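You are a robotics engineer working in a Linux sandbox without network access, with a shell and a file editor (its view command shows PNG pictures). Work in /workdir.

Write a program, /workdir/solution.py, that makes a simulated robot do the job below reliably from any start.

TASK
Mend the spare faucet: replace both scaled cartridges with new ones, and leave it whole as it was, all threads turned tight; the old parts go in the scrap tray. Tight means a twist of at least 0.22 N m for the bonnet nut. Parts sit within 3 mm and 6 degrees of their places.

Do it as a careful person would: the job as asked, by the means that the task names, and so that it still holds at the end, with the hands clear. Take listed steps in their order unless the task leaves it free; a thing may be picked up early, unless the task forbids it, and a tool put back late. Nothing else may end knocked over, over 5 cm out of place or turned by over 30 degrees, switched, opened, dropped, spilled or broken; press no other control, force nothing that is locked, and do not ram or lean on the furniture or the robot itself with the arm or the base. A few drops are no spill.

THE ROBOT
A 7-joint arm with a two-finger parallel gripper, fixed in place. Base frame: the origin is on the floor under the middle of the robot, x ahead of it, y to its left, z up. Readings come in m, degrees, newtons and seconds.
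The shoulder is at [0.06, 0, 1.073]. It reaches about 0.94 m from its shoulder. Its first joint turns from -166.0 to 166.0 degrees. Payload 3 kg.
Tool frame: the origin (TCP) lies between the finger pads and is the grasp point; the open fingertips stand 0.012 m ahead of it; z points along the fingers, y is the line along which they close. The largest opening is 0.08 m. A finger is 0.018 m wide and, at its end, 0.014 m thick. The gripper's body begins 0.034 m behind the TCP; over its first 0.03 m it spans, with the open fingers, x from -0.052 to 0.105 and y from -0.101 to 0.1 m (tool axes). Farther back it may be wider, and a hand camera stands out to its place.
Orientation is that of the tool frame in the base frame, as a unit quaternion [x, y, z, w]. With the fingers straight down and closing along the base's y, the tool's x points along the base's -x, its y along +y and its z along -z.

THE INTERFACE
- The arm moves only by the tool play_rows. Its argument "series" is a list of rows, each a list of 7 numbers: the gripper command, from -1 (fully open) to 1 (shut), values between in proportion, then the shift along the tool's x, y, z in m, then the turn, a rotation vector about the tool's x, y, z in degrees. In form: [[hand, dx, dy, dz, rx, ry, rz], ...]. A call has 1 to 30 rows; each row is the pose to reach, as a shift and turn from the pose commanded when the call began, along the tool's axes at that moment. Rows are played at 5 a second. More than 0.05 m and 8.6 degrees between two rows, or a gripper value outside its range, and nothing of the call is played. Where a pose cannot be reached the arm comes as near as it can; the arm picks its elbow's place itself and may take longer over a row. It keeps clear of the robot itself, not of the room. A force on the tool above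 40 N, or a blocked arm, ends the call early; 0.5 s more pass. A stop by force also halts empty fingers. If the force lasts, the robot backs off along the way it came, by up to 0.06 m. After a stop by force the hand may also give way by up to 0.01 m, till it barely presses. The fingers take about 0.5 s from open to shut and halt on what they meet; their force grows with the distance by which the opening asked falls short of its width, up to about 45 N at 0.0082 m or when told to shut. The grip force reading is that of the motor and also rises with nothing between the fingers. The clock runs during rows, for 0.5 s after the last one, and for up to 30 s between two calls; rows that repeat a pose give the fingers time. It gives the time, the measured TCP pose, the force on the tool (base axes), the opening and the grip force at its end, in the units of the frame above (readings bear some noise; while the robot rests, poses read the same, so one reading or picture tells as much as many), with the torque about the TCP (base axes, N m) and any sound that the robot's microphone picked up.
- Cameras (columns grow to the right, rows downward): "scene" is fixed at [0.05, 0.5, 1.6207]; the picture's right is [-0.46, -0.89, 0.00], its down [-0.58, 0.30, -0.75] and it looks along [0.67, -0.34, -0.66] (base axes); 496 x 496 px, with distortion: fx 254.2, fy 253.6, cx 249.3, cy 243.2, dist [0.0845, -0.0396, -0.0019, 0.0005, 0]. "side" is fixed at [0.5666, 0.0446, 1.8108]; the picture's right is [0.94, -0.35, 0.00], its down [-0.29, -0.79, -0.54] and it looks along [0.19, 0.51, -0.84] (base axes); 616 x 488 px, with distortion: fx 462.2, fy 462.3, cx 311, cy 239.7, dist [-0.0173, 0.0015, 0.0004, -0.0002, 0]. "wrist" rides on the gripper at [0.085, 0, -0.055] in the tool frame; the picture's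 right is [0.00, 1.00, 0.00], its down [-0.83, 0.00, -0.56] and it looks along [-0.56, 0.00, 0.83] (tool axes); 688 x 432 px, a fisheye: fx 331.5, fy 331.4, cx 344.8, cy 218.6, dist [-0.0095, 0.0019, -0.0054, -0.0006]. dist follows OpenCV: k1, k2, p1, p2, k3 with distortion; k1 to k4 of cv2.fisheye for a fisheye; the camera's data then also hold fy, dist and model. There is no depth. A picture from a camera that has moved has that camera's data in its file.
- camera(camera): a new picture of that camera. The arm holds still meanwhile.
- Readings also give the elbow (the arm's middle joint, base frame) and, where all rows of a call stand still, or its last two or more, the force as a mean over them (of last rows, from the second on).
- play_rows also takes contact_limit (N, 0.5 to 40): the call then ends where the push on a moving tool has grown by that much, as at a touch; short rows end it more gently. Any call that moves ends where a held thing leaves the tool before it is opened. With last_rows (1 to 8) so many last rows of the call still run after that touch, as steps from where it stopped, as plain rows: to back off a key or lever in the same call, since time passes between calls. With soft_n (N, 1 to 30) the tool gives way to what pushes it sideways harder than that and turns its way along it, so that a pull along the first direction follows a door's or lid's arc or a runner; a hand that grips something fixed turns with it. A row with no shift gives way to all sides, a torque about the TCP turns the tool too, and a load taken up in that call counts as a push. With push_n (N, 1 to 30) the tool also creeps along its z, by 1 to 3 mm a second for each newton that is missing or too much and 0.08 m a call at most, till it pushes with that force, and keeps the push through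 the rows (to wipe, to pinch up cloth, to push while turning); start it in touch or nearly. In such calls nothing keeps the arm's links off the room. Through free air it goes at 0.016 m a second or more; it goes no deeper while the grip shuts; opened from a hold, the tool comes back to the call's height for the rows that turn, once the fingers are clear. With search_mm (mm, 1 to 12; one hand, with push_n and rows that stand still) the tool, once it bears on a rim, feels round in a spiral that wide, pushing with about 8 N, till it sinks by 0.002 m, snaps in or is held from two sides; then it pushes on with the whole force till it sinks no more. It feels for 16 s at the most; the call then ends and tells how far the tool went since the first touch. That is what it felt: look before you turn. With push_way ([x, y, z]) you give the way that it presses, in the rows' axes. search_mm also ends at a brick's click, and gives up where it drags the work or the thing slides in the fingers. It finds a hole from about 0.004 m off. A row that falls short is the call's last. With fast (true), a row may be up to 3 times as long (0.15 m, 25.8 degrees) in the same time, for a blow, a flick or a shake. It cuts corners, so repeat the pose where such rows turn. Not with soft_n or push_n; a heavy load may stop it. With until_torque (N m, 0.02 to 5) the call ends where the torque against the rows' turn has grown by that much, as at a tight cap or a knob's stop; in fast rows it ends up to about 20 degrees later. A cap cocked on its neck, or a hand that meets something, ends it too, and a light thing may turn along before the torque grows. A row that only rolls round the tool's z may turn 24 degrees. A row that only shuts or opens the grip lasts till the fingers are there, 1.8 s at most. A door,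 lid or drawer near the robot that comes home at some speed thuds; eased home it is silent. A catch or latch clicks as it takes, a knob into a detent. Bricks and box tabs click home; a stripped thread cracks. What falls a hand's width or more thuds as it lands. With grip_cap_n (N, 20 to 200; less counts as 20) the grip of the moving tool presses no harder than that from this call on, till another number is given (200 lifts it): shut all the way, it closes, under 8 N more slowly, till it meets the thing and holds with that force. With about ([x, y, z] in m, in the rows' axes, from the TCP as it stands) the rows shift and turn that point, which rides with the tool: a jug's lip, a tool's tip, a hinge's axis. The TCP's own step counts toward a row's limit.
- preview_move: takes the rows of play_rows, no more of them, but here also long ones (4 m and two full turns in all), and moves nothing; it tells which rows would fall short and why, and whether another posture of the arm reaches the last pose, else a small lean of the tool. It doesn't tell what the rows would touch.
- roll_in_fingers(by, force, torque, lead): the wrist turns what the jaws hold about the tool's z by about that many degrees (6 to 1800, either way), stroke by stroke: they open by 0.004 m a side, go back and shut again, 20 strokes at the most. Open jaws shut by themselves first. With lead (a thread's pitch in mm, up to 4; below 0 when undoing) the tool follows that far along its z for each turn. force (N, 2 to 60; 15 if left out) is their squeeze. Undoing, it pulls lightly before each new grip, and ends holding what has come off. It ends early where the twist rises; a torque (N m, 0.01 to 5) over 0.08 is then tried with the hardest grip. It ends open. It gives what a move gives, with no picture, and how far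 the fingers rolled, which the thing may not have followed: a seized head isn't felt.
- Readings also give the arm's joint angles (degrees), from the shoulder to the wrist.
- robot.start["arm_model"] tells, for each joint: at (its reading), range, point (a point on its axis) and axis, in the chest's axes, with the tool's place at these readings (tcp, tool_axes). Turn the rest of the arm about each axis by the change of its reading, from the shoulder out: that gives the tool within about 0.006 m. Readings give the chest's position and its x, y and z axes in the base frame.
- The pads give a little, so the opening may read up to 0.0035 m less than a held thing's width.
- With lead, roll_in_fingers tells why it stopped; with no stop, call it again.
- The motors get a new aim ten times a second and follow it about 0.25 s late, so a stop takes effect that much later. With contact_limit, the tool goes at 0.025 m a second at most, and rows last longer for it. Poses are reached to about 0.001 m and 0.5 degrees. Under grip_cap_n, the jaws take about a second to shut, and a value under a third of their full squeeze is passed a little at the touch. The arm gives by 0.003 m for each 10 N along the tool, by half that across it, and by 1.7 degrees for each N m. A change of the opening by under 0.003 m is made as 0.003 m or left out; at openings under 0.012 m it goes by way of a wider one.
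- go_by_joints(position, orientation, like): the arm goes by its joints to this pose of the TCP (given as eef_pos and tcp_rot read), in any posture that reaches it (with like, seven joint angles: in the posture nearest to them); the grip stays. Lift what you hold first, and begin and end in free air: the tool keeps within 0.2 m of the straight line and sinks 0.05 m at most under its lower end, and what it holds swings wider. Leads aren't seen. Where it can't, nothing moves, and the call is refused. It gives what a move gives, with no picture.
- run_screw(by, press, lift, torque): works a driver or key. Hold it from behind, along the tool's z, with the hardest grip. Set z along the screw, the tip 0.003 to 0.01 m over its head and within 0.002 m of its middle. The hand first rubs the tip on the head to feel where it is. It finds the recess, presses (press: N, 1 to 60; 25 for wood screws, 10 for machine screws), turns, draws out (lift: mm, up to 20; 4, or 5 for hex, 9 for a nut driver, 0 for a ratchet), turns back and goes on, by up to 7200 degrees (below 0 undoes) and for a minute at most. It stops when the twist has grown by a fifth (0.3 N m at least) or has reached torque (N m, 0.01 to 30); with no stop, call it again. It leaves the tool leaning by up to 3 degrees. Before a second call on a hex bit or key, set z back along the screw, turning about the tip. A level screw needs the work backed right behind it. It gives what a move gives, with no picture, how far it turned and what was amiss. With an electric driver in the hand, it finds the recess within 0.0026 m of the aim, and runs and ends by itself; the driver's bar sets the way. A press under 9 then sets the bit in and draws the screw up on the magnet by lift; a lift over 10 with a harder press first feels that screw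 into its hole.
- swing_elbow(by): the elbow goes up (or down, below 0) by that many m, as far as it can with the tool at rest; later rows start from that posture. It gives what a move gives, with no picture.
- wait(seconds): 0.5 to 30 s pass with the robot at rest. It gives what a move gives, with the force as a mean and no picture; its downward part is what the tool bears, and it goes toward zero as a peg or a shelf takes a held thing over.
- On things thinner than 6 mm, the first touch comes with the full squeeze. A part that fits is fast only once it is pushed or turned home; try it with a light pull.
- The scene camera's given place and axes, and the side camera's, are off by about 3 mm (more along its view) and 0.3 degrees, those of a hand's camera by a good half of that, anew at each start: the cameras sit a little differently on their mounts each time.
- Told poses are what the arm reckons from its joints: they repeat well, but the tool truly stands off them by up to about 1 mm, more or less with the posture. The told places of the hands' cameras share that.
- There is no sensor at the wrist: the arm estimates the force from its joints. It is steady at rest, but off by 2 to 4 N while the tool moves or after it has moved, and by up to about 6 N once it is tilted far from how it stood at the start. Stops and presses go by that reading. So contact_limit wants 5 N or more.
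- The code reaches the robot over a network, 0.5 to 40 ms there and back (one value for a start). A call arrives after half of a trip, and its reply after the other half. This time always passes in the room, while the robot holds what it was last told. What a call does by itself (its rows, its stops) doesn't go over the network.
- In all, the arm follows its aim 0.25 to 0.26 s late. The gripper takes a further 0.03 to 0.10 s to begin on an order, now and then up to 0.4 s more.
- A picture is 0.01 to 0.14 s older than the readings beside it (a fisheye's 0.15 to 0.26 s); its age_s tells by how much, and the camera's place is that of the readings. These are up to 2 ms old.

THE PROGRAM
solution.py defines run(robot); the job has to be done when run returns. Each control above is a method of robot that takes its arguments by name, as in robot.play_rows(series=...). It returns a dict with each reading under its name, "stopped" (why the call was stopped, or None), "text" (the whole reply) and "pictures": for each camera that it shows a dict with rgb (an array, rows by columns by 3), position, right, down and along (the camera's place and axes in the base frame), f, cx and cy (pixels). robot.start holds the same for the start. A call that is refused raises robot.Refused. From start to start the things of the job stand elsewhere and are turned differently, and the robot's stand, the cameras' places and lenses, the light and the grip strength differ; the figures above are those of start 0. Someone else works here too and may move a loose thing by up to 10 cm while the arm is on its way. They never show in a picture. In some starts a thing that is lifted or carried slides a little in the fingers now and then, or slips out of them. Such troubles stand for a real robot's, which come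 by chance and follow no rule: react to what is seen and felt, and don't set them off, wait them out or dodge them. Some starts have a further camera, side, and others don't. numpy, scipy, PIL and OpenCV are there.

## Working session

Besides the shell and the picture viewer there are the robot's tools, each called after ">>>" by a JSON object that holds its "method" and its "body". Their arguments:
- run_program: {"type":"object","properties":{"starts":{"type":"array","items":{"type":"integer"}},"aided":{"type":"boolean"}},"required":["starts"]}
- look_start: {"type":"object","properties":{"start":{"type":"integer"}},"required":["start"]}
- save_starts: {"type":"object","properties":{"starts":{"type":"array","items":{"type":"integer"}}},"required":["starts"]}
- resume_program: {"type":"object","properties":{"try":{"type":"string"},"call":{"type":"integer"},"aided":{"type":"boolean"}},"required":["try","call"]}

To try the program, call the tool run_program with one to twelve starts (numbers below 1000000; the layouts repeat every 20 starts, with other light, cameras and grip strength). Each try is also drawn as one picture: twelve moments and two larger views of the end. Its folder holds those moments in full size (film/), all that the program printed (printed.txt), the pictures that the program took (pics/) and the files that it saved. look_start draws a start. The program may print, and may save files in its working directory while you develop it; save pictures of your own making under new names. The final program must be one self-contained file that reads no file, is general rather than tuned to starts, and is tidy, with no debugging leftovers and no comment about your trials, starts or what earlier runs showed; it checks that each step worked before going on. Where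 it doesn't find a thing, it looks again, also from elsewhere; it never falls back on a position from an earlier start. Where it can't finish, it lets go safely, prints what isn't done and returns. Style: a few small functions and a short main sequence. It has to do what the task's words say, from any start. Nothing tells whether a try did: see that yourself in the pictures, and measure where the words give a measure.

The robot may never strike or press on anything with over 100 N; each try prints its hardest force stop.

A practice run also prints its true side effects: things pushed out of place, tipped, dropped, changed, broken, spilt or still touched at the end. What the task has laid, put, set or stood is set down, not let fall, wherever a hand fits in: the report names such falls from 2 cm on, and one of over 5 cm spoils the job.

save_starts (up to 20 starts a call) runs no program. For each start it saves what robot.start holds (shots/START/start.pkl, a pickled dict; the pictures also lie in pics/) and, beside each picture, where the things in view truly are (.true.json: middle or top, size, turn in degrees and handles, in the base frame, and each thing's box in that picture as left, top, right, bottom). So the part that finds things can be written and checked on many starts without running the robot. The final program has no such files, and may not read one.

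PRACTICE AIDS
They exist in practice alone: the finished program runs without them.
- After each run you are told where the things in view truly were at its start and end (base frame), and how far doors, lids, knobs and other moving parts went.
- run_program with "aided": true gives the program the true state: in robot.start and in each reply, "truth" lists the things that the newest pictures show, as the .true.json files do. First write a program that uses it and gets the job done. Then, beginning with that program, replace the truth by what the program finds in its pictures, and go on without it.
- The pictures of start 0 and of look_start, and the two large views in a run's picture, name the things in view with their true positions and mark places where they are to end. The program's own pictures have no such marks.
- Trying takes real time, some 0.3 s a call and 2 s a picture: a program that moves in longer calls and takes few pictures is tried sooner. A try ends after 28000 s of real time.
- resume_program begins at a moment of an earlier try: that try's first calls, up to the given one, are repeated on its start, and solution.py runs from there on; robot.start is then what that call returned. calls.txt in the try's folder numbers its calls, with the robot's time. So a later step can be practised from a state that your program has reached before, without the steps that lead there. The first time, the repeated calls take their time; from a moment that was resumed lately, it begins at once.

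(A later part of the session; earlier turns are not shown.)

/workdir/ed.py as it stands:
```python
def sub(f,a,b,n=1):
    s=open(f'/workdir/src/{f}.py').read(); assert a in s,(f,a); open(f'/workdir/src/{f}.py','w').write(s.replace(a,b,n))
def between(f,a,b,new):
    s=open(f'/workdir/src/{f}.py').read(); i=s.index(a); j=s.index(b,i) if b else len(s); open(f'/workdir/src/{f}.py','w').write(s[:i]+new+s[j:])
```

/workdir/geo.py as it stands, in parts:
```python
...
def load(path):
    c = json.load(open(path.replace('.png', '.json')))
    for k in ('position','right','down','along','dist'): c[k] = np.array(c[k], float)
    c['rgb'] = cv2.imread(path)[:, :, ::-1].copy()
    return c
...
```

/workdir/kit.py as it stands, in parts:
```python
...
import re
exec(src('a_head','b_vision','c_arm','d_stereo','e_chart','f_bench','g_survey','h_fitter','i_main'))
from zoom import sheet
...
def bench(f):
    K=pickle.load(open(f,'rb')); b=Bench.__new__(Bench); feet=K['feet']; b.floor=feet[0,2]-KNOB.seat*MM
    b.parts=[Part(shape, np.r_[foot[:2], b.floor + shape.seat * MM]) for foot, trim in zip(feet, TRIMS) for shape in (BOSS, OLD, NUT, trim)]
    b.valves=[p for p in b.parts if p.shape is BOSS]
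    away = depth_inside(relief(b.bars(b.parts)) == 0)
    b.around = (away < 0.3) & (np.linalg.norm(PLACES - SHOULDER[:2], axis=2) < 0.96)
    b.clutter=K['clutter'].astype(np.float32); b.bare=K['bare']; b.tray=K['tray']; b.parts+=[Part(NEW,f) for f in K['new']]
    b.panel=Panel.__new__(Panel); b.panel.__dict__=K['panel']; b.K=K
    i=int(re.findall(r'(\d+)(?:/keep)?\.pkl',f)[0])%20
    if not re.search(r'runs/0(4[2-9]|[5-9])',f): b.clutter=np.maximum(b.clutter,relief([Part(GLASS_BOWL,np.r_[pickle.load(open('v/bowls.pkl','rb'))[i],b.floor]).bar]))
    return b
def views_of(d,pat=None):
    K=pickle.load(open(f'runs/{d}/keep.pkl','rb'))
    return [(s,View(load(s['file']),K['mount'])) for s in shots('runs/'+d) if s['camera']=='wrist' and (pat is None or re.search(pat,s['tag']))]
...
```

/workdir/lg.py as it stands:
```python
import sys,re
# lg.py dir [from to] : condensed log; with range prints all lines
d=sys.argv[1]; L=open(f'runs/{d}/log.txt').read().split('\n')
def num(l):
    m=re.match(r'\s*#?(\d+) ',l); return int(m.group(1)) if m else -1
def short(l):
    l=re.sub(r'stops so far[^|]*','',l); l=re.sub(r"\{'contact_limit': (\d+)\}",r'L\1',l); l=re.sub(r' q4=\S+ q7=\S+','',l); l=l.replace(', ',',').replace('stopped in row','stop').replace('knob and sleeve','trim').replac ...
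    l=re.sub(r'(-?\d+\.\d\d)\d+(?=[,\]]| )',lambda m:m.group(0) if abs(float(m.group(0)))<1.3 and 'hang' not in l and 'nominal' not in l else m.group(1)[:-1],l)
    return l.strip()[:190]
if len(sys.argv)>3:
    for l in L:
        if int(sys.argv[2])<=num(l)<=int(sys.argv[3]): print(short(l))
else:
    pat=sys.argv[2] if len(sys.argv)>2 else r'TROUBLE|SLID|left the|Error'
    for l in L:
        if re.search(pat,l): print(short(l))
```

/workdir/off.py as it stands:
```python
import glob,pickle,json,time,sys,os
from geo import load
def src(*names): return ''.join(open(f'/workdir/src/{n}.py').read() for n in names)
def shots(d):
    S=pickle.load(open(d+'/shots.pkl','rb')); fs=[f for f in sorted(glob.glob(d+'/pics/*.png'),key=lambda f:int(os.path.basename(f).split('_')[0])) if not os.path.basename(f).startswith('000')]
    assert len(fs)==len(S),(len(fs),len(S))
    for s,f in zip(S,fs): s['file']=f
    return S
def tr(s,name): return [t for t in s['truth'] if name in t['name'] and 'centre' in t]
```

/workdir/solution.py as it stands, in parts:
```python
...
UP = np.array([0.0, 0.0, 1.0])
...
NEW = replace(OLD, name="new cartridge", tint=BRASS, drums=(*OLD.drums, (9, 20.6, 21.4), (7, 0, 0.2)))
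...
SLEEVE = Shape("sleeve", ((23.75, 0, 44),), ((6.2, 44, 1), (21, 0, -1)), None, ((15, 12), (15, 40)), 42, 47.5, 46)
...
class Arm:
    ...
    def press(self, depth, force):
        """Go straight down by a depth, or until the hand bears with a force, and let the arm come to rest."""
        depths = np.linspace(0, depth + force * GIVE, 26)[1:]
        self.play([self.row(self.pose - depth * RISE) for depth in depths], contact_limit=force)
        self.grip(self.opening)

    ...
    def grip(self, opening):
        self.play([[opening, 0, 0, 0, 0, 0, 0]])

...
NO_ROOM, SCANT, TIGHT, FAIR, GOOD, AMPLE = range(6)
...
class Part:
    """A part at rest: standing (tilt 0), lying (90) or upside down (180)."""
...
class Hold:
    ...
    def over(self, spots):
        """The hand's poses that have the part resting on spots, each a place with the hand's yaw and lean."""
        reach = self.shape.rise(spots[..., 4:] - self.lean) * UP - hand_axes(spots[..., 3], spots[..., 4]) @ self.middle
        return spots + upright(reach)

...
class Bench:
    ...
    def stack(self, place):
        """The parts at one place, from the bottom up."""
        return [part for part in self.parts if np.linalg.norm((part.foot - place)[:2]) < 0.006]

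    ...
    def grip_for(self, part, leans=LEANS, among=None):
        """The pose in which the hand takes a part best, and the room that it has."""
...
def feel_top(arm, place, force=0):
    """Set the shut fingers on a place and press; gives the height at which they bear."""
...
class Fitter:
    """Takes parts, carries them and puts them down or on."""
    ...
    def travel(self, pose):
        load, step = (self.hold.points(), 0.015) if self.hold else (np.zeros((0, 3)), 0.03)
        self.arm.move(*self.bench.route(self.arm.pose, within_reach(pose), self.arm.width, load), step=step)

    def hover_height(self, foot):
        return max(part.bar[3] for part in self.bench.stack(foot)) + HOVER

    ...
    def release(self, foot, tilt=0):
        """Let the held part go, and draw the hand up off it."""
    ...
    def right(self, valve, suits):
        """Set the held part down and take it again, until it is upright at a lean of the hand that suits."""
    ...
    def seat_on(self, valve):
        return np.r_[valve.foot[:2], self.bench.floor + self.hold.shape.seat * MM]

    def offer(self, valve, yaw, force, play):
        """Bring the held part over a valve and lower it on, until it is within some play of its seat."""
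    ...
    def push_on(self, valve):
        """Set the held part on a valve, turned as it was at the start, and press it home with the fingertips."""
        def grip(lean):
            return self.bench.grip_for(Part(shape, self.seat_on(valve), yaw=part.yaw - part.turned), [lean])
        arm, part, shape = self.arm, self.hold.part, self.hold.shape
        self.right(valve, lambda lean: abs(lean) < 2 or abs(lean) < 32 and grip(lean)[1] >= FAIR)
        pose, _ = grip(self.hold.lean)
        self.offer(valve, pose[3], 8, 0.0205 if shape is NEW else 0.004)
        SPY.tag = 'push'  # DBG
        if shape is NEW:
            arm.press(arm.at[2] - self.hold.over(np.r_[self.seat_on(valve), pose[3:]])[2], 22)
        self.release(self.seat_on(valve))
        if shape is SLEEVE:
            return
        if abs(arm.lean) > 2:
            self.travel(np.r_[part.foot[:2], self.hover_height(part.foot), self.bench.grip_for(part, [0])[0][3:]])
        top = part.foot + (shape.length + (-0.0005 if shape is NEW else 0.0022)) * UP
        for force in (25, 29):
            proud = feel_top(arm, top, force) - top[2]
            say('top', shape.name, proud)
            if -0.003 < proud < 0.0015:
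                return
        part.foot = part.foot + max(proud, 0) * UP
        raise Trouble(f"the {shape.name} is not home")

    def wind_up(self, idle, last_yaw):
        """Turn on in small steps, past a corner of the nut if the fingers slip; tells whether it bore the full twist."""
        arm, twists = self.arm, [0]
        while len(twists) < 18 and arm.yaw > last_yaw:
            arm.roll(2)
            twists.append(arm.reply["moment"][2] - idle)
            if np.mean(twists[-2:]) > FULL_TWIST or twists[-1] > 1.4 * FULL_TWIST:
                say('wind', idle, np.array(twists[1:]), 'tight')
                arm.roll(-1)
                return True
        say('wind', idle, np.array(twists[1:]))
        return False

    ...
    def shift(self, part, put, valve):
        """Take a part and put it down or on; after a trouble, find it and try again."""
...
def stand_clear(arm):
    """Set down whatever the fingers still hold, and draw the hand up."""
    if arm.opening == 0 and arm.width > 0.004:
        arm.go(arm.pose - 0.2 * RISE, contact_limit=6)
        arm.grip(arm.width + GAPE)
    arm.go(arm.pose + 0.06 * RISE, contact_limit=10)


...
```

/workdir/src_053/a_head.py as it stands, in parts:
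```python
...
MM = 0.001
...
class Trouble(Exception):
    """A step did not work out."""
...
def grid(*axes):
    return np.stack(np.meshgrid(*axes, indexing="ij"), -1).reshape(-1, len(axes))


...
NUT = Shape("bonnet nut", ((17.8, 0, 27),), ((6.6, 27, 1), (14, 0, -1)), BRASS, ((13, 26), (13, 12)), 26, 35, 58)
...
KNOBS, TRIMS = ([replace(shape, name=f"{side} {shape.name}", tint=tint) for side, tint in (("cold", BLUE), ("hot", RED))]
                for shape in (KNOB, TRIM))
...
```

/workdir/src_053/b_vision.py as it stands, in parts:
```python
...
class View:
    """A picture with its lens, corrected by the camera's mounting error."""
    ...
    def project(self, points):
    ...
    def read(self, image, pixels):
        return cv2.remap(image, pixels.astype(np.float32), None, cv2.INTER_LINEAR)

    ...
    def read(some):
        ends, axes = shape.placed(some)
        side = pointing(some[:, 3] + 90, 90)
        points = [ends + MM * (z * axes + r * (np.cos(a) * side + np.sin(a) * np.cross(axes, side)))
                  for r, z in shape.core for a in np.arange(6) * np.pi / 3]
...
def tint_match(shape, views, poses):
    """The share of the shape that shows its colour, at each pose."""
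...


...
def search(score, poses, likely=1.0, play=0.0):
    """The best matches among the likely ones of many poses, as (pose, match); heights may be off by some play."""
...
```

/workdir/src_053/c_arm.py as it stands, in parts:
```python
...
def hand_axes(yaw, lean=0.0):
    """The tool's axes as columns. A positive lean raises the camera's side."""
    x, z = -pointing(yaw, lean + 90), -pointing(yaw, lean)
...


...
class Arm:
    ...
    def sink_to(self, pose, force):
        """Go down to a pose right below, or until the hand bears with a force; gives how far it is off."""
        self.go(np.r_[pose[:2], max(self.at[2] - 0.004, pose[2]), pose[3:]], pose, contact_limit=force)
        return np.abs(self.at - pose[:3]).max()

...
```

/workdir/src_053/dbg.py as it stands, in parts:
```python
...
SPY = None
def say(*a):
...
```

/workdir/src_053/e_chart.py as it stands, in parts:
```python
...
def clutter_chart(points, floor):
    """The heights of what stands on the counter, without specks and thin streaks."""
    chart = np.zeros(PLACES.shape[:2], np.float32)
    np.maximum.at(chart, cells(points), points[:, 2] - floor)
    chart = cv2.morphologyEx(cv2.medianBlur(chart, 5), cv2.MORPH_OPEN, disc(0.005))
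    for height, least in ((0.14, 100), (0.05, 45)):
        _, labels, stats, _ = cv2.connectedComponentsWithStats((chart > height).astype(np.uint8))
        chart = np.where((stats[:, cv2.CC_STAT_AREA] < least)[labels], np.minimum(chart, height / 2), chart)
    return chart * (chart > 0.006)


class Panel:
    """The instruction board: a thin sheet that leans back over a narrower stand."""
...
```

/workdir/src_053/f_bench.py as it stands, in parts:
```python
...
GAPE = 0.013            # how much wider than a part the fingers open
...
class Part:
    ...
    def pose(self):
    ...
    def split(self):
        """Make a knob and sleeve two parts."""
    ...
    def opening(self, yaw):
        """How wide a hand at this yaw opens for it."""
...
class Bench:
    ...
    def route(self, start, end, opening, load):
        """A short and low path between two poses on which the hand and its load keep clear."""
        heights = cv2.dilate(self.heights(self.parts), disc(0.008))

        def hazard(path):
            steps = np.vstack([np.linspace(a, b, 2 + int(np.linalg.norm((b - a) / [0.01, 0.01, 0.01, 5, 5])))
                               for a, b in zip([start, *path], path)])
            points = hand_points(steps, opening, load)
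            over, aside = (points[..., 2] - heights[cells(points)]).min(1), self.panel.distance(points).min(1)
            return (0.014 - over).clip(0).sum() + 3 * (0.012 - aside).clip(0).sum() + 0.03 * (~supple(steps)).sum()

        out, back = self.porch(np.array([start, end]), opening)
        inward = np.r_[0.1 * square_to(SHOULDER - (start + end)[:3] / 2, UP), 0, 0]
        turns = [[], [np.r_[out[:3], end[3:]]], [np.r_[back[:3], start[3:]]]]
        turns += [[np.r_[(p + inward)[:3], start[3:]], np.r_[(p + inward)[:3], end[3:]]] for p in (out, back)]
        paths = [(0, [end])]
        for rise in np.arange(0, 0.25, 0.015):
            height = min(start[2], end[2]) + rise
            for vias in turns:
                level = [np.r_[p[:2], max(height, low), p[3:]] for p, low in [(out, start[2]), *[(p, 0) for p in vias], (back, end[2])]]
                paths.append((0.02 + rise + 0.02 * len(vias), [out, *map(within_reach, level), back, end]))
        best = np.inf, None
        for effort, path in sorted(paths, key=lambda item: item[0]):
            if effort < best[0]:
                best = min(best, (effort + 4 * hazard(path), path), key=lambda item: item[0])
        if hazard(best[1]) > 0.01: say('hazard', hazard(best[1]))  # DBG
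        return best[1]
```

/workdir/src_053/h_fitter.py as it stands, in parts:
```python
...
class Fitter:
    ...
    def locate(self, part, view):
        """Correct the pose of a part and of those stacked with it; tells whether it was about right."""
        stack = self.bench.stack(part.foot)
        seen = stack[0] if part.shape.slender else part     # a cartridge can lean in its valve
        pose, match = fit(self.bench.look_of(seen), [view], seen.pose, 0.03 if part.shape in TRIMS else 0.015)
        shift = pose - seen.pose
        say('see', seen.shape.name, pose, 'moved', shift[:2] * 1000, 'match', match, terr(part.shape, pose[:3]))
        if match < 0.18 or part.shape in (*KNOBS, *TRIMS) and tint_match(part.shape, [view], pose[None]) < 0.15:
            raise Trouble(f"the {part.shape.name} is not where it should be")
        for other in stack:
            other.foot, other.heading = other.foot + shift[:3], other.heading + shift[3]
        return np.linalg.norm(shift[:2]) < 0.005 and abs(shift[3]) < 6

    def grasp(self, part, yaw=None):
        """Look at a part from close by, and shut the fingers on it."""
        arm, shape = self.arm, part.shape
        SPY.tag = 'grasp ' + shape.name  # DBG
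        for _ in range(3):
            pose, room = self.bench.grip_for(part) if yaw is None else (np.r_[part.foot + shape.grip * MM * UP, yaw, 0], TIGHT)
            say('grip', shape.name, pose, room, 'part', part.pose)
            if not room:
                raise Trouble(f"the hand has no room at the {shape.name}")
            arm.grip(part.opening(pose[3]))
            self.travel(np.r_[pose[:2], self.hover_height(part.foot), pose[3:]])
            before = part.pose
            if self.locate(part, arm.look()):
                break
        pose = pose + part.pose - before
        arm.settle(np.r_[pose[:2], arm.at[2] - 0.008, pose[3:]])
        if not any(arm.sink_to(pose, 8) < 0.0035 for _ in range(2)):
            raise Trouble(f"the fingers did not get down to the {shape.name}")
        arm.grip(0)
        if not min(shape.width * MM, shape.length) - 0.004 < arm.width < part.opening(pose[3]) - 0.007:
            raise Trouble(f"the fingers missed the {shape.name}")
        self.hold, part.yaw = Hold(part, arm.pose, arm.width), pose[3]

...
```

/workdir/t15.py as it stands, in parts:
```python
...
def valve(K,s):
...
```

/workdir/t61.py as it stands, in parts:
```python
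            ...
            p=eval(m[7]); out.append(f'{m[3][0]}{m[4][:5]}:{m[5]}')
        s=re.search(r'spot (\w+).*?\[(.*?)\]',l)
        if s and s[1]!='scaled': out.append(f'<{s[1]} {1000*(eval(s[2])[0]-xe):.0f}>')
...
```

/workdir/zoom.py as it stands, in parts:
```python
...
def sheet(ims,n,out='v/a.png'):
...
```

```bash
cd /workdir && cat > t63.py <<'EOF'
import glob,re,numpy as np,collections,sys
M=collections.defaultdict(list); W=collections.defaultdict(list)
for d in sorted(sum([glob.glob('runs/'+a) for a in sys.argv[1:]],[])):
    tag=''; tr=False
    for l in open(d+'/log.txt'):
        m=re.match(r'(\d+) \[[\d.]+\] (.*?) n=(\d+).* w=([\d.]+) gf=([\d.]+)',l)
        if 'TROUBLE' in l: tr=True
        if m:
            tag=m[2]
            if tag.startswith('grasp') and m[3]=='1' and float(m[5])>15: W[re.sub('hot |cold ','',tag)].append((float(m[4])*1000,d[5:]+':'+m[1]+'*'*tr))
        m=re.search(r'#(\d+).* see (.*?) \[.*match ([-\d.]+)',l)
        if m: M[tag.split()[0]+' '+re.sub('hot |cold ','',m[2])].append((float(m[3]),d[5:]+':'+m[1]+'*'*tr))
f=lambda v:' '.join(f'{a:.2f}@{b.replace("_start","/")}' for a,b in v)
for k,v in sorted(M.items()): v.sort(); print(k,len(v),'med %.2f'%v[len(v)//2][0],f(v[:5]))
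for k,v in sorted(W.items()): v.sort(); print(k,len(v),'med %.2f'%v[len(v)//2][0],f(v[:2]),'...',f(v[-4:]))
EOF
python3 t63.py '038*' '039*' '048*' '053*'
```

```text
grasp bonnet nut 188 med 0.66 0.15@039/438:353 0.19@039/438:350 0.23@053/512:201* 0.27@053/512:198* 0.46@053/515:374
grasp knob 14 med 0.23 0.11@048/508:499* 0.15@048/508:435* 0.16@048/508:405* 0.16@048/508:530* 0.17@048/508:469*
grasp knob and sleeve 186 med 0.69 0.16@038/418:426* 0.34@048/508:271* 0.47@053/510:209 0.48@039/430:257* 0.51@053/506:425
grasp new cartridge 107 med 0.56 0.32@039/428:127 0.36@038/400:156 0.39@038/411:139 0.40@053/514:130 0.40@038/411:123
grasp scaled cartridge 3 med 0.54 0.49@038/400:380* 0.54@039/425:337 0.56@038/402:367*
grasp sleeve 21 med 0.24 0.15@038/418:456* 0.15@053/508:629* 0.16@038/418:486* 0.18@053/508:477* 0.19@053/508:596*
grasp valve body 92 med 0.47 0.30@048/501:106 0.31@039/425:102 0.32@048/508:101 0.33@053/508:106 0.33@048/502:102
offer bonnet nut 97 med 0.59 0.43@038/400:248 0.45@038/400:492* 0.47@053/513:471 0.50@039/425:442 0.52@053/518:219
offer sleeve 9 med 0.64 0.62@048/506:296* 0.62@048/506:302* 0.63@048/506:414* 0.64@048/506:290* 0.64@048/506:466*
offer valve body 191 med 0.55 0.25@038/400:433* 0.25@039/426:351 0.25@039/425:392 0.25@039/438:394* 0.27@048/502:360
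set bonnet nut 24 med 0.74 0.51@053/515:316 0.53@053/511:331 0.54@053/513:355 0.59@053/518:298 0.59@053/511:99
set knob and sleeve 24 med 0.69 0.50@053/510:50 0.51@053/506:250 0.56@053/512:323* 0.58@053/510:245 0.61@053/513:306
set new cartridge 6 med 0.53 0.37@053/514:146 0.39@053/511:146 0.51@053/519:408* 0.53@053/512:143* 0.59@053/513:146
set scaled cartridge 24 med 0.70 0.61@053/514:343 0.61@053/518:323 0.65@053/508:331 0.65@053/513:379 0.66@053/508:129
grasp bonnet nut 184 med 34.90 34.10@048/502:160 34.30@038/415:157 ... 35.40@053/516:354 35.50@039/426:154 35.50@053/517:158 38.70@053/515:162
grasp knob 5 med 43.20 42.80@048/506:461* 43.20@048/506:264* ... 43.20@048/506:264* 43.20@048/506:388* 44.90@048/506:285* 47.50@048/508:467*
grasp knob and sleeve 182 med 46.70 45.70@053/514:233 45.80@038/402:472* ... 47.30@053/508:437 47.40@039/428:260 47.40@039/428:445 47.40@039/442:210
grasp new cartridge 109 med 7.90 6.70@038/414:129 6.70@053/514:134 ... 8.10@053/513:386 8.20@038/415:338 8.20@048/500:133 8.20@048/500:170
grasp scaled cartridge 93 med 7.90 7.70@038/416:102 7.70@039/428:104 ... 8.10@038/402:371* 8.10@053/510:304 8.20@038/415:315 8.20@048/500:345
grasp sleeve 7 med 31.50 0.00@053/508:599* 7.80@053/508:560* ... 31.50@053/508:670* 46.80@048/508:362* 47.50@048/508:345* 47.90@048/506:248*
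```

```bash
cd /workdir && cat > e30.py <<'EOF'
from ed import *
sub('e_chart','''    return chart * (chart > 0.006)
''','''    return np.maximum(chart, 0.013) * (chart > 0.006)       # stereo makes low rims look lower still
''')
sub('f_bench','''                paths.append((0.02 + rise + 0.02 * len(vias), [out, *map(within_reach, level), back, end]))
        best = np.inf, None
        for effort, path in sorted(paths, key=lambda item: item[0]):
            if effort < best[0]:
                best = min(best, (effort + 4 * hazard(path), path), key=lambda item: item[0])
''','''                paths.append([out, *map(within_reach, level), back, end])
        best = np.inf, None
        for path in sorted(paths, key=effort):
            if effort(path) < best[0]:
                best = min(best, (effort(path) + 4 * hazard(path), path), key=lambda item: item[0])
''')
sub('f_bench','paths = [(0, [end])]','paths = [[end]]')
sub('f_bench','''        def hazard(path):
''','''        def effort(path):
            return np.linalg.norm(np.diff([start, *path], axis=0)[:, :3], axis=1).sum() / 2 + 0.005 * len(path)

        def hazard(path):
''')
sub('h_fitter','''        if match < 0.18 or part.shape in (*KNOBS, *TRIMS) and tint_match(part.shape, [view], pose[None]) < 0.15:
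''','''        capless = part.shape in (*KNOBS, *TRIMS) and tint_match(part.shape, [view], pose[None]) < 0.15
        if capless or match < (0.33 if seen.shape.radius >= NUT.radius else 0.18):
''')
sub('h_fitter','''        if not min(shape.width * MM, shape.length) - 0.004 < arm.width < part.opening(pose[3]) - 0.007:
            raise Trouble(f"the fingers missed the {shape.name}")
''','''        if arm.width < min(shape.width * MM, shape.length) - 0.004:
            raise Trouble(f"the fingers missed the {shape.name}")
        if arm.width > part.opening(pose[3]) - GAPE + (0.006 if part.tilt or shape.slender else 0.0015):
            raise Trouble(f"the fingers caught more than the {shape.name}")
''')
sub('c_arm','''pose[3:]], pose, contact_limit=force)''','''pose[3:]], pose, step=0.003, contact_limit=force)''')
EOF
PYTHONPATH=. python3 e30.py && python3 - <<'EOF'
s=open('/workdir/kit.py').read()
s=s.replace("    b.panel=Panel.__new__","    b.clutter=np.where(b.clutter>b.floor+0.003,np.maximum(b.clutter,b.floor+0.013),b.clutter).astype(np.float32)\n    b.panel=Panel.__new__")
open('/workdir/kit.py','w').write(s)
EOF
python3 t62.py '048_start50[0-579]' '053_*'
```

```text
048_start500 29s hot40 bon47 new84 new32 col56 bon32  []
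048_start501 22s hot35 bon245 col35 bon245  []
048_start502 25s hot83 bon83 col53 bon262  []
048_start503 23s hot251 bon86 col235 bon251  []
048_start504 24s hot83 bon233 col225 bon37  []
048_start505 22s hot45 bon248 col37 bon248  []
048_start507 28s hot240 bon225 col37 bon225  []
048_start509 22s hot45 bon53 col67 bon53  []
053_start506 26s hot47 bon243 col55 bon243  []
053_start508 23s hot40 bon258 col40 bon242  []
053_start510 26s hot47 bon220 col47 bon227  []
053_start511 24s hot35 bon42 new80 col42 bon245  []
053_start512 20s hot46 bon239 col46 bon255  []
053_start513 25s hot47 bon40 new32 new56 col63 bon40 set new cart -7 yaw -89>166 h165 []
053_start514 23s hot40 bon47 new92 col92 bon40  []
053_start515 23s hot55 bon258 col63 bon243  []
053_start516 25s hot63 bon55 col55 bon258  []
053_start517 26s hot243 bon33 col47 bon235  []
053_start518 26s hot37 bon240 col37 bon240  []
053_start519 23s hot223 bon35 col223 bon215  []
```

```bash
cd /workdir && cat > t64.py <<'EOF'
from kit import *
import glob
ims=[]
for d in sorted(sum([glob.glob('runs/'+a) for a in sys.argv[1:]],[])):
    d=d[5:]; b=bench(f'runs/{d}/keep.pkl'); K=b.K
    V=[View(load(s['file']),K['mount']) for s in [s for s in shots('runs/'+d) if s['camera']=='wrist' and not s['tag']][-12:-4]]
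    c=np.mean([v.foot for v in b.valves],0); k=1.25e-3
    P=grid(c[0]+0.16-k*np.arange(270),c[1]+0.25-k*np.arange(375),[b.floor+0.012]).reshape(270,375,3)
    im=np.uint8(np.median([v.read(v.rgb,v.project(P)) for v in V],0))[:,:,::-1].copy()
    px=lambda p:(int((c[1]+0.25-p[1])/k),int((c[0]+0.16-p[0])/k))
    for l in open(f'v/mock{d}.txt'):
        s=re.search(r'spot (\w+).*?\[(.*?)\]',l)
        if s and s[1]!='scaled':
            p=np.array(s[2].split(),float); r={'bon':.0178,'new':.009}.get(s[1][:3],.0238); w={'new':.004}.get(s[1][:3],r)+0.0065; col={'bon':(0,255,255),'new':(0,255,0)}.get(s[1][:3],(255,0,255))
            cv2.circle(im,px(p),int(r/k),col,1); A=hand_axes(p[3])
            for sg in (1,-1): cv2.polylines(im,[np.array([px(p[:3]+A@[x,sg*y,0]) for x,y in ((-.009,w),(.009,w),(.009,w+.014),(-.009,w+.014))])],True,col)
    ims.append(cv2.putText(im,d,(3,265),0,.5,(0,255,255),1))
sheet(ims,4)
EOF
python3 t64.py '048_start50[0-579]' '053_*'
```

```text
(no output)
```

View /workdir/v/a.png

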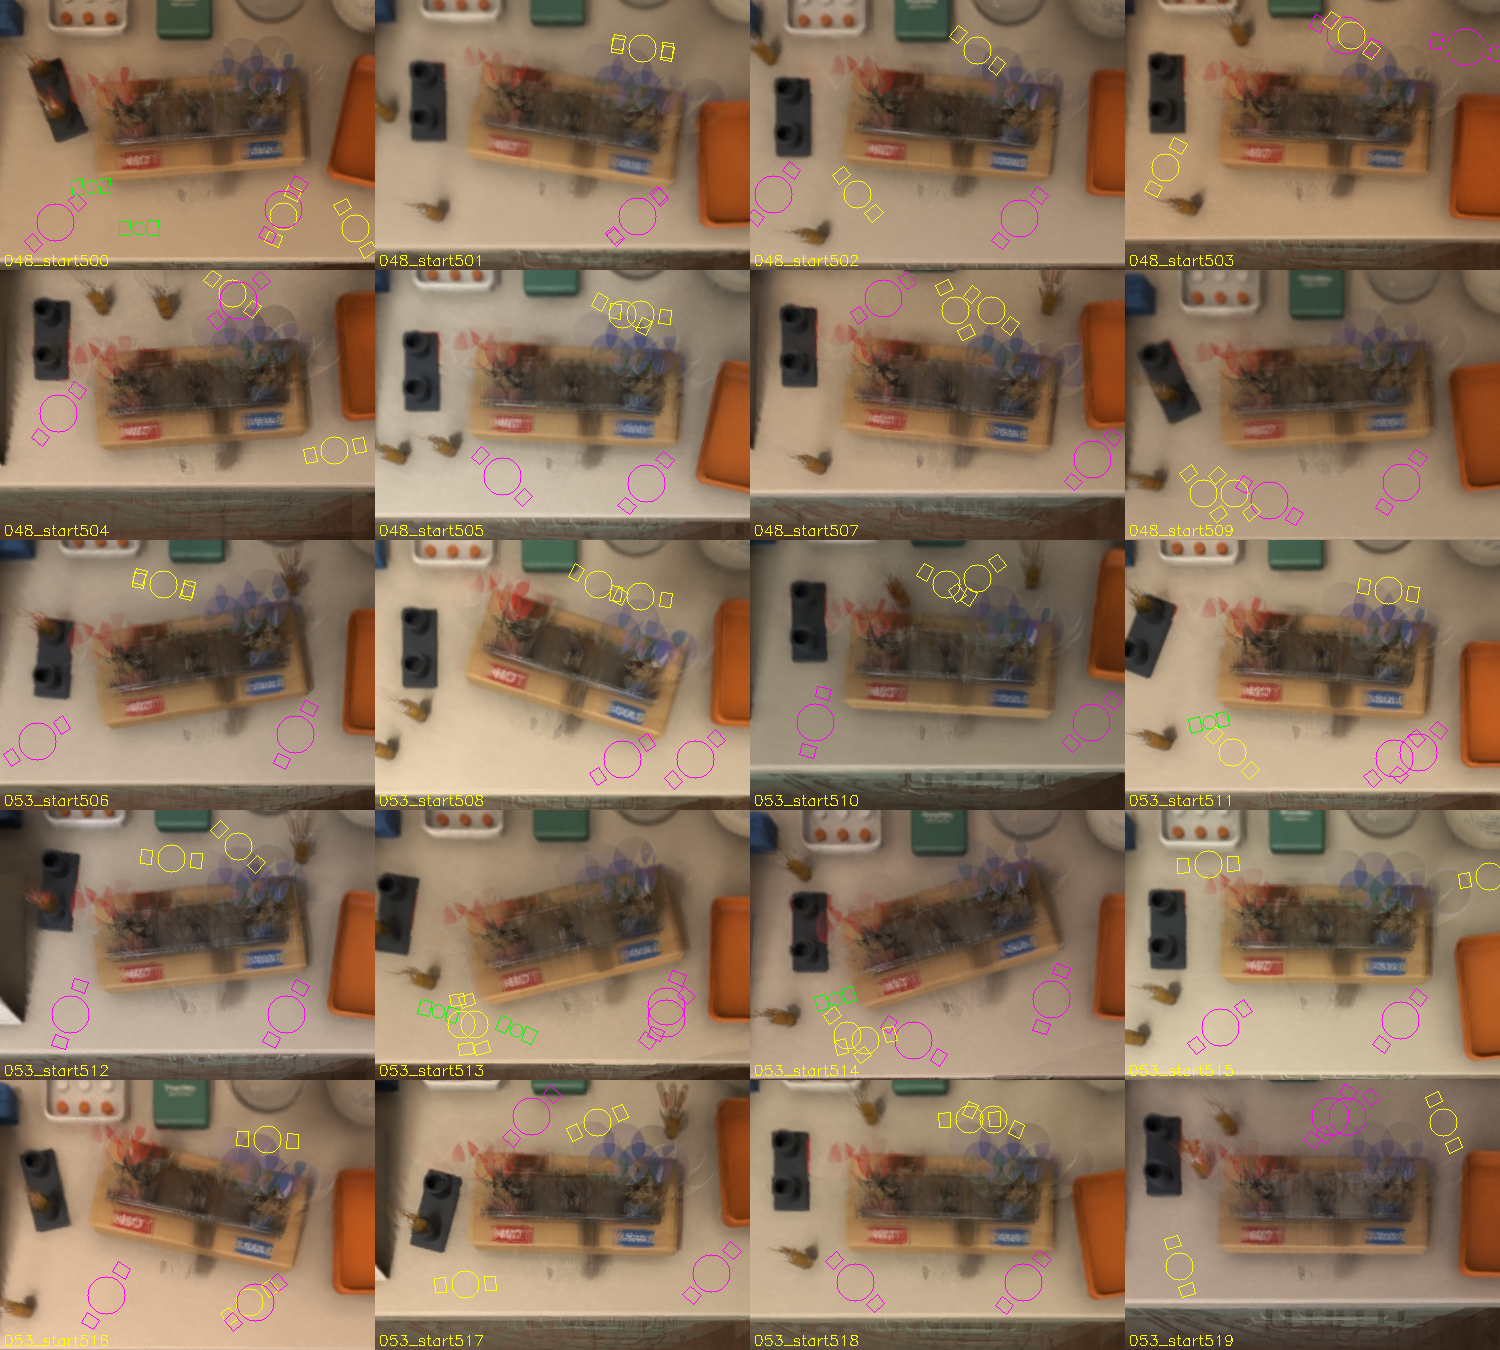

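```bash
cd /workdir && for d in runs/048_* runs/053_*; do echo -n "${d#runs/} "; grep -E '^ +#.* top ' $d/log.txt | sed -E 's/.* top (...).* ([-0-9.e]+)$/\1 \2/' | tr '\n' ' '; echo; done; python3 lg.py 053_start519 138 152 | cut -c1-150; python3 lg.py 053_start519 421 446 | cut -c1-150
```

```text
048_start500 new 0.0007 hot 0.0003 new 0.001 col 0.0001 
048_start501 new 0.0012 hot 0.0001 new 0.0006 col 0.0002 
048_start502 new 0.0001 hot -0.0002 new 0.0003 col -0.0002 
048_start503 new 0.0004 hot 0.0 new 0.0006 col -0.0001 
048_start504 new 0.0009 hot -0.0001 new 0.0006 col 0.0 
048_start505 new 0.0006 hot 0.0001 new 0.0002 col -0.0001 
048_start506 new 0.0004 hot 0.0 new 0.0003 col -0.0001 
048_start507 new 0.0005 hot -0.0001 new 0.0004 col -0.0005 
048_start508 new 0.0007 
048_start509 new 0.0001 hot 0.0 new 0.0009 col -0.0001 
053_start506 new 0.0002 hot 0.0 new 0.0006 col -0.0002 
053_start508 new 0.0009 hot -0.0002 new 0.0026 new 0.0009 
053_start510 new 0.0006 hot -0.0002 new 0.0005 col 0.0001 
053_start511 new 0.0002 hot -0.0002 new 0.0006 col -0.0001 
053_start512 new 0.0003 hot -0.0003 new 0.0004 col -0.0002 
053_start513 new 0.0008 hot 0.0002 new 0.0008 col 0.0001 
053_start514 new 0.0006 hot 0.0002 new 0.0009 col 0.0 
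053_start515 new 0.0004 hot -0.0002 new 0.0004 col 0.0 
053_start516 new 0.0007 hot 0.0002 new 0.0006 col 0.0002 
053_start517 new 0.0001 hot -0.0005 new 0.0004 col -0.0002 
053_start518 new 0.0008 hot 0.0003 new 0.0009 col 0.0003 
053_start519 new 0.0007 hot 0.0002 new 0.0025 new 0.0017 new 0.0009 col 0.0002 
138 [233.4] offer new n=6 L8 p=[0.4861,0.564,0.9804] yaw=53.9 lean=-5.3 F=[1.6,1.8,-0.2] Mz=-0.04 w=0.008 gf=36.8 stop 5: TOUCH
139 [234.9] offer new n=5 L8 p=[0.4867,0.5642,0.9802] yaw=53.4 lean=-4.8 F=[0.0,0.8,0.9] Mz=-0.05 w=0.008 gf=36.9 stop 4: TOUCH
#139 [235] gap [0.6334,0.2916,17.2]
140 [240.4] push n=25 L22 p=[0.4859,0.5645,0.9649] yaw=53.5 lean=-5.3 F=[-0.1,-1.3,18.9] Mz=-0.06 w=0.008 gf=36.7
141 [241.1] push n=1  p=[0.4859,0.5645,0.9649] yaw=53.5 lean=-5.4 F=[0.1,-1.2,18.8] Mz=-0.07 w=0.008 gf=37.4
142 [242.7] push n=1  p=[0.4859,0.5645,0.9649] yaw=53.5 lean=-5.4 F=[1.5,0.8,2.5] Mz=-0.09 w=0.0209 gf=0.1
143 [244.0] push n=4  p=[0.4862,0.564,0.991] yaw=53.5 lean=-4.8 F=[0.2,-1.4,-1.0] Mz=0.09 w=0.0209 gf=0.0
144 [244.9] push n=2  p=[0.4858,0.565,1.0027] yaw=53.4 lean=-5.2 F=[2.7,-1.0,-1.1] Mz=0.02 w=0.0209 gf=0.1
145 [246.0] push n=2  p=[0.4856,0.5628,1.002] yaw=53.4 lean=-0.2 F=[1.1,1.4,-0.1] Mz=-0.01 w=0.0209 gf=0.1
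146 [247.0] push n=1  p=[0.4858,0.5628,1.0031] yaw=53.4 lean=-0.2 F=[1.3,1.4,-0.2] Mz=-0.05 w=0.0 gf=29.2
147 [247.9] push n=2 L12 p=[0.4864,0.5637,0.9975] yaw=53.4 lean=-0.2 F=[2.0,0.6,0.7] Mz=-0.08 w=0.0 gf=28.9
148 [248.8] push n=2 L12 p=[0.4855,0.5644,0.9976] yaw=53.4 lean=0.2 F=[0.8,1.0,0.8] Mz=0.06 w=0.0 gf=28.1
149 [250.1] push n=3 L6 p=[0.4854,0.5641,0.9882] yaw=53.4 lean=0.2 F=[0.7,0.6,3.5] Mz=-0.06 w=0.0 gf=29.1 stop 2: TOUCH
150 [255.2] push n=25 L25 p=[0.4865,0.5647,0.9865] yaw=53.4 lean=-0.3 F=[-0.4,1.5,2.9] Mz=0.09 w=0.0 gf=28.2 stop 23: TOUCH
151 [256.0] push n=1  p=[0.4862,0.5641,0.9865] yaw=53.4 lean=0.2 F=[-0.1,2.7,3.5] Mz=0.09 w=0.0 gf=28.4
152 [256.9] push n=2  p=[0.4855,0.5632,1.0014] yaw=53.4 lean=-0.2 F=[0.9,2.9,0.5] Mz=-0.08 w=0.0 gf=28.4
#152 [257] top new 0.0007
#152 [257] grip bonnet nut [0.4114,0.6474,0.8858,106.6,0.0] 4 part [0.4114,0.6474,0.8598,106.6,0.0]
421 [730.1] offer new n=2 L12 p=[0.4842,0.4149,1.0028] yaw=71.8 lean=0.3 F=[-1.3,0.8,1.2] Mz=0.07 w=0.0078 gf=37.3
422 [731.1] offer new n=2 L12 p=[0.4851,0.4146,1.0027] yaw=71.8 lean=0.3 F=[-2.7,0.7,1.5] Mz=0.05 w=0.0078 gf=36.8
423 [733.4] offer new n=6 L8 p=[0.4849,0.4143,0.9809] yaw=71.8 lean=0.4 F=[-1.0,0.2,1.9] Mz=0.02 w=0.0078 gf=37.0 stop 5: TOUCH
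424 [734.5] offer new n=5 L8 p=[0.4854,0.4144,0.9808] yaw=71.8 lean=0.5 F=[-1.2,0.5,1.2] Mz=-0.06 w=0.0078 gf=36.8 stop 3: TOUCH
#424 [734] gap [0.3971,-0.3625,18.0]
425 [740.0] push n=25 L22 p=[0.4856,0.4154,0.9639] yaw=71.8 lean=0.4 F=[-1.0,-1.2,20.9] Mz=0.07 w=0.0078 gf=37.2
426 [740.7] push n=1  p=[0.4856,0.4154,0.9639] yaw=71.8 lean=0.4 F=[-1.1,-1.0,20.7] Mz=0.07 w=0.0078 gf=36.7
427 [742.1] push n=1  p=[0.4855,0.4154,0.9638] yaw=71.8 lean=0.4 F=[1.3,1.2,0.4] Mz=0.06 w=0.0208 gf=0.1
428 [743.4] push n=4  p=[0.4859,0.4147,0.9923] yaw=71.8 lean=0.4 F=[-0.6,0.7,-2.5] Mz=-0.03 w=0.0208 gf=0.1
429 [744.3] push n=2  p=[0.4852,0.4153,1.0021] yaw=71.8 lean=0.4 F=[1.3,1.1,-2.1] Mz=0.0 w=0.0208 gf=0.1
430 [745.2] push n=1  p=[0.4852,0.4153,1.0021] yaw=71.8 lean=0.4 F=[1.0,1.1,-2.2] Mz=-0.02 w=0.0 gf=28.8
431 [746.2] push n=2 L12 p=[0.4845,0.4144,0.998] yaw=71.8 lean=0.4 F=[2.3,1.1,0.5] Mz=-0.09 w=0.0 gf=29.0
432 [747.5] push n=3 L6 p=[0.4855,0.4134,0.9876] yaw=71.8 lean=-0.1 F=[-1.2,0.0,2.1] Mz=0.11 w=0.0 gf=28.9 stop 2: TOUCH
433 [751.6] push n=25 L25 p=[0.4856,0.4148,0.9867] yaw=71.8 lean=-0.1 F=[-0.2,-0.2,6.2] Mz=0.04 w=0.0 gf=29.0 stop 18: TOUCH
434 [752.3] push n=1  p=[0.4852,0.4144,0.9867] yaw=71.8 lean=-0.2 F=[1.1,1.7,5.2] Mz=-0.03 w=0.0 gf=28.5
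435 [753.3] push n=2  p=[0.4847,0.4135,1.0021] yaw=71.8 lean=-0.1 F=[-0.1,0.5,0.1] Mz=-0.06 w=0.0 gf=28.9
#435 [753] top new 0.0009
#435 [753] grip bonnet nut [0.5919,0.3408,0.8858,23.5,0.0] 3 part [0.5919,0.3408,0.8598,113.5,0.0]
436 [754.4] grasp bonnet nut n=1  p=[0.4848,0.4136,1.0023] yaw=71.8 lean=0.3 F=[0.7,0.7,-0.7] Mz=-0.09 w=0.0475 gf=0.1
437 [759.1] grasp bonnet nut n=20  p=[0.5918,0.3414,0.9143] yaw=23.7 lean=0.2 F=[0.2,2.3,0.9] Mz=-0.06 w=0.0475 gf=0.2
#438 [759] see bonnet nut [0.5939,0.3394,0.8598,113.5,0.0] moved [2.0,-1.3] match 0.9788
439 [760.2] grasp bonnet nut n=2 L12 p=[0.5941,0.3393,0.9068] yaw=23.7 lean=-0.1 F=[1.1,1.3,3.3] Mz=0.14 w=0.0475 gf=0.0
440 [762.2] grasp bonnet nut n=5 L8 p=[0.5938,0.3394,0.885] yaw=23.7 lean=-0.2 F=[-2.0,1.2,0.8] Mz=0.06 w=0.0475 gf=0.0
441 [763.7] grasp bonnet nut n=1  p=[0.5938,0.3394,0.8851] yaw=23.7 lean=-0.2 F=[-2.0,1.0,0.9] Mz=0.06 w=0.0353 gf=36.5
442 [764.9] lift bonnet nut n=2 L35 p=[0.5937,0.3395,0.897] yaw=23.7 lean=-0.1 F=[0.3,0.1,-1.1] Mz=-0.11 w=0.0353 gf=37.0
443 [766.0] lift bonnet nut n=3  p=[0.5933,0.3396,0.9176] yaw=23.7 lean=-0.1 F=[0.4,0.9,-1.3] Mz=-0.03 w=0.0353 gf=36.4
#444 [766] nominal [-0.0,-0.0,11.8] -0.2
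#444 [766] hang bonnet nut [0.5,-0.5,0.6] 0.8961
445 [771.1] offer bonnet nut n=22  p=[0.4856,0.4144,1.0285] yaw=142.9 lean=-0.7 F=[0.9,0.2,-1.1] Mz=-0.04 w=0.0353 gf=37.4
446 [772.5] offer bonnet nut n=4  p=[0.4853,0.4135,1.027] yaw=143.3 lean=-0.1 F=[0.6,-0.3,0.6] Mz=0.03 w=0.0353 gf=36.9
```

```bash
cd /workdir && cat > e31.py <<'EOF'
from ed import *
between('h_fitter','''        def grip(lean):
''','''    def wind_up''','''        def grip(lean):
            return self.bench.grip_for(Part(shape, seat, yaw=part.yaw - part.turned), [lean])
        arm, part, shape, seat = self.arm, self.hold.part, self.hold.shape, self.seat_on(valve)
        self.right(valve, lambda lean: abs(lean) < 2 or abs(lean) < 32 and grip(lean)[1] >= FAIR)
        pose, _ = grip(self.hold.lean)
        self.offer(valve, pose[3], 8, 0.0205 if shape is NEW else 0.004)
        SPY.tag = 'push'  # DBG
        home = self.hold.over(np.r_[seat, pose[3:]])[2]
        if shape is NEW:
            arm.press(arm.at[2] - home, 22)
        self.release(seat + max(arm.at[2] - home, 0) * UP)
        if shape is SLEEVE:
            return
        if abs(arm.lean) > 2:
            self.travel(np.r_[seat[:2], self.hover_height(seat), self.bench.grip_for(part, [0])[0][3:]])
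        length = shape.length + (0 if shape is NEW else 0.0022)
        for force in (25, 29, 29):
            proud = feel_top(arm, part.foot + length * UP, force) - length - seat[2]
            say('top', shape.name, proud)
            part.foot = np.r_[part.foot[:2], seat[2] + max(proud, 0)]
            if -0.003 < proud < 0.0012:
                return
        raise Trouble(f"the {shape.name} is not home")

''')
sub('h_fitter','''        self.release(seat + max(arm.at[2] - home, 0) * UP)''','''        self.release(self.seat_on(valve) + max(arm.at[2] - home, 0) * UP)''')
sub('h_fitter','''np.r_[seat[:2], self.hover_height(seat), self.bench''','''np.r_[part.foot[:2], self.hover_height(part.foot), self.bench''')
EOF
PYTHONPATH=. python3 e31.py && cat > src/x_trim.py <<'EOF'


# ---- practice only: only the trims go off and on, and each falls once
DROPS = lambda pick: [pick('set hot knob and', 'offer hot knob and'), pick('set cold knob and', 'offer cold knob and')]
Fitter.shift = _shift
def mend(fitter, valve):
    trim = fitter.bench.stack(valve.foot)[-1]
    try:
        fitter.shift(trim, fitter.park, valve); fitter.shift(trim, fitter.push_on, valve); say('SHIFTED'); print('ok')
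    except Trouble as t:
        say('GAVE UP', t); print('gave up'); stand_clear(fitter.arm); fitter.hold = None
EOF
cat > mt.sh <<'EOF'
cd /workdir; cat src/[a-i]_*.py src/dbg.py src/x_drop.py src/x_trim.py | sed 's/for attempt in range(6)/for attempt in range(3)/; s/^\( *\)print(f"Trouble with.*/\1pass/' > solution.py; python3 -c "import ast;ast.parse(open('solution.py').read())"; wc -l solution.py
EOF
chmod +x mt.sh; ./mt.sh
```

```text
1696 solution.py
```

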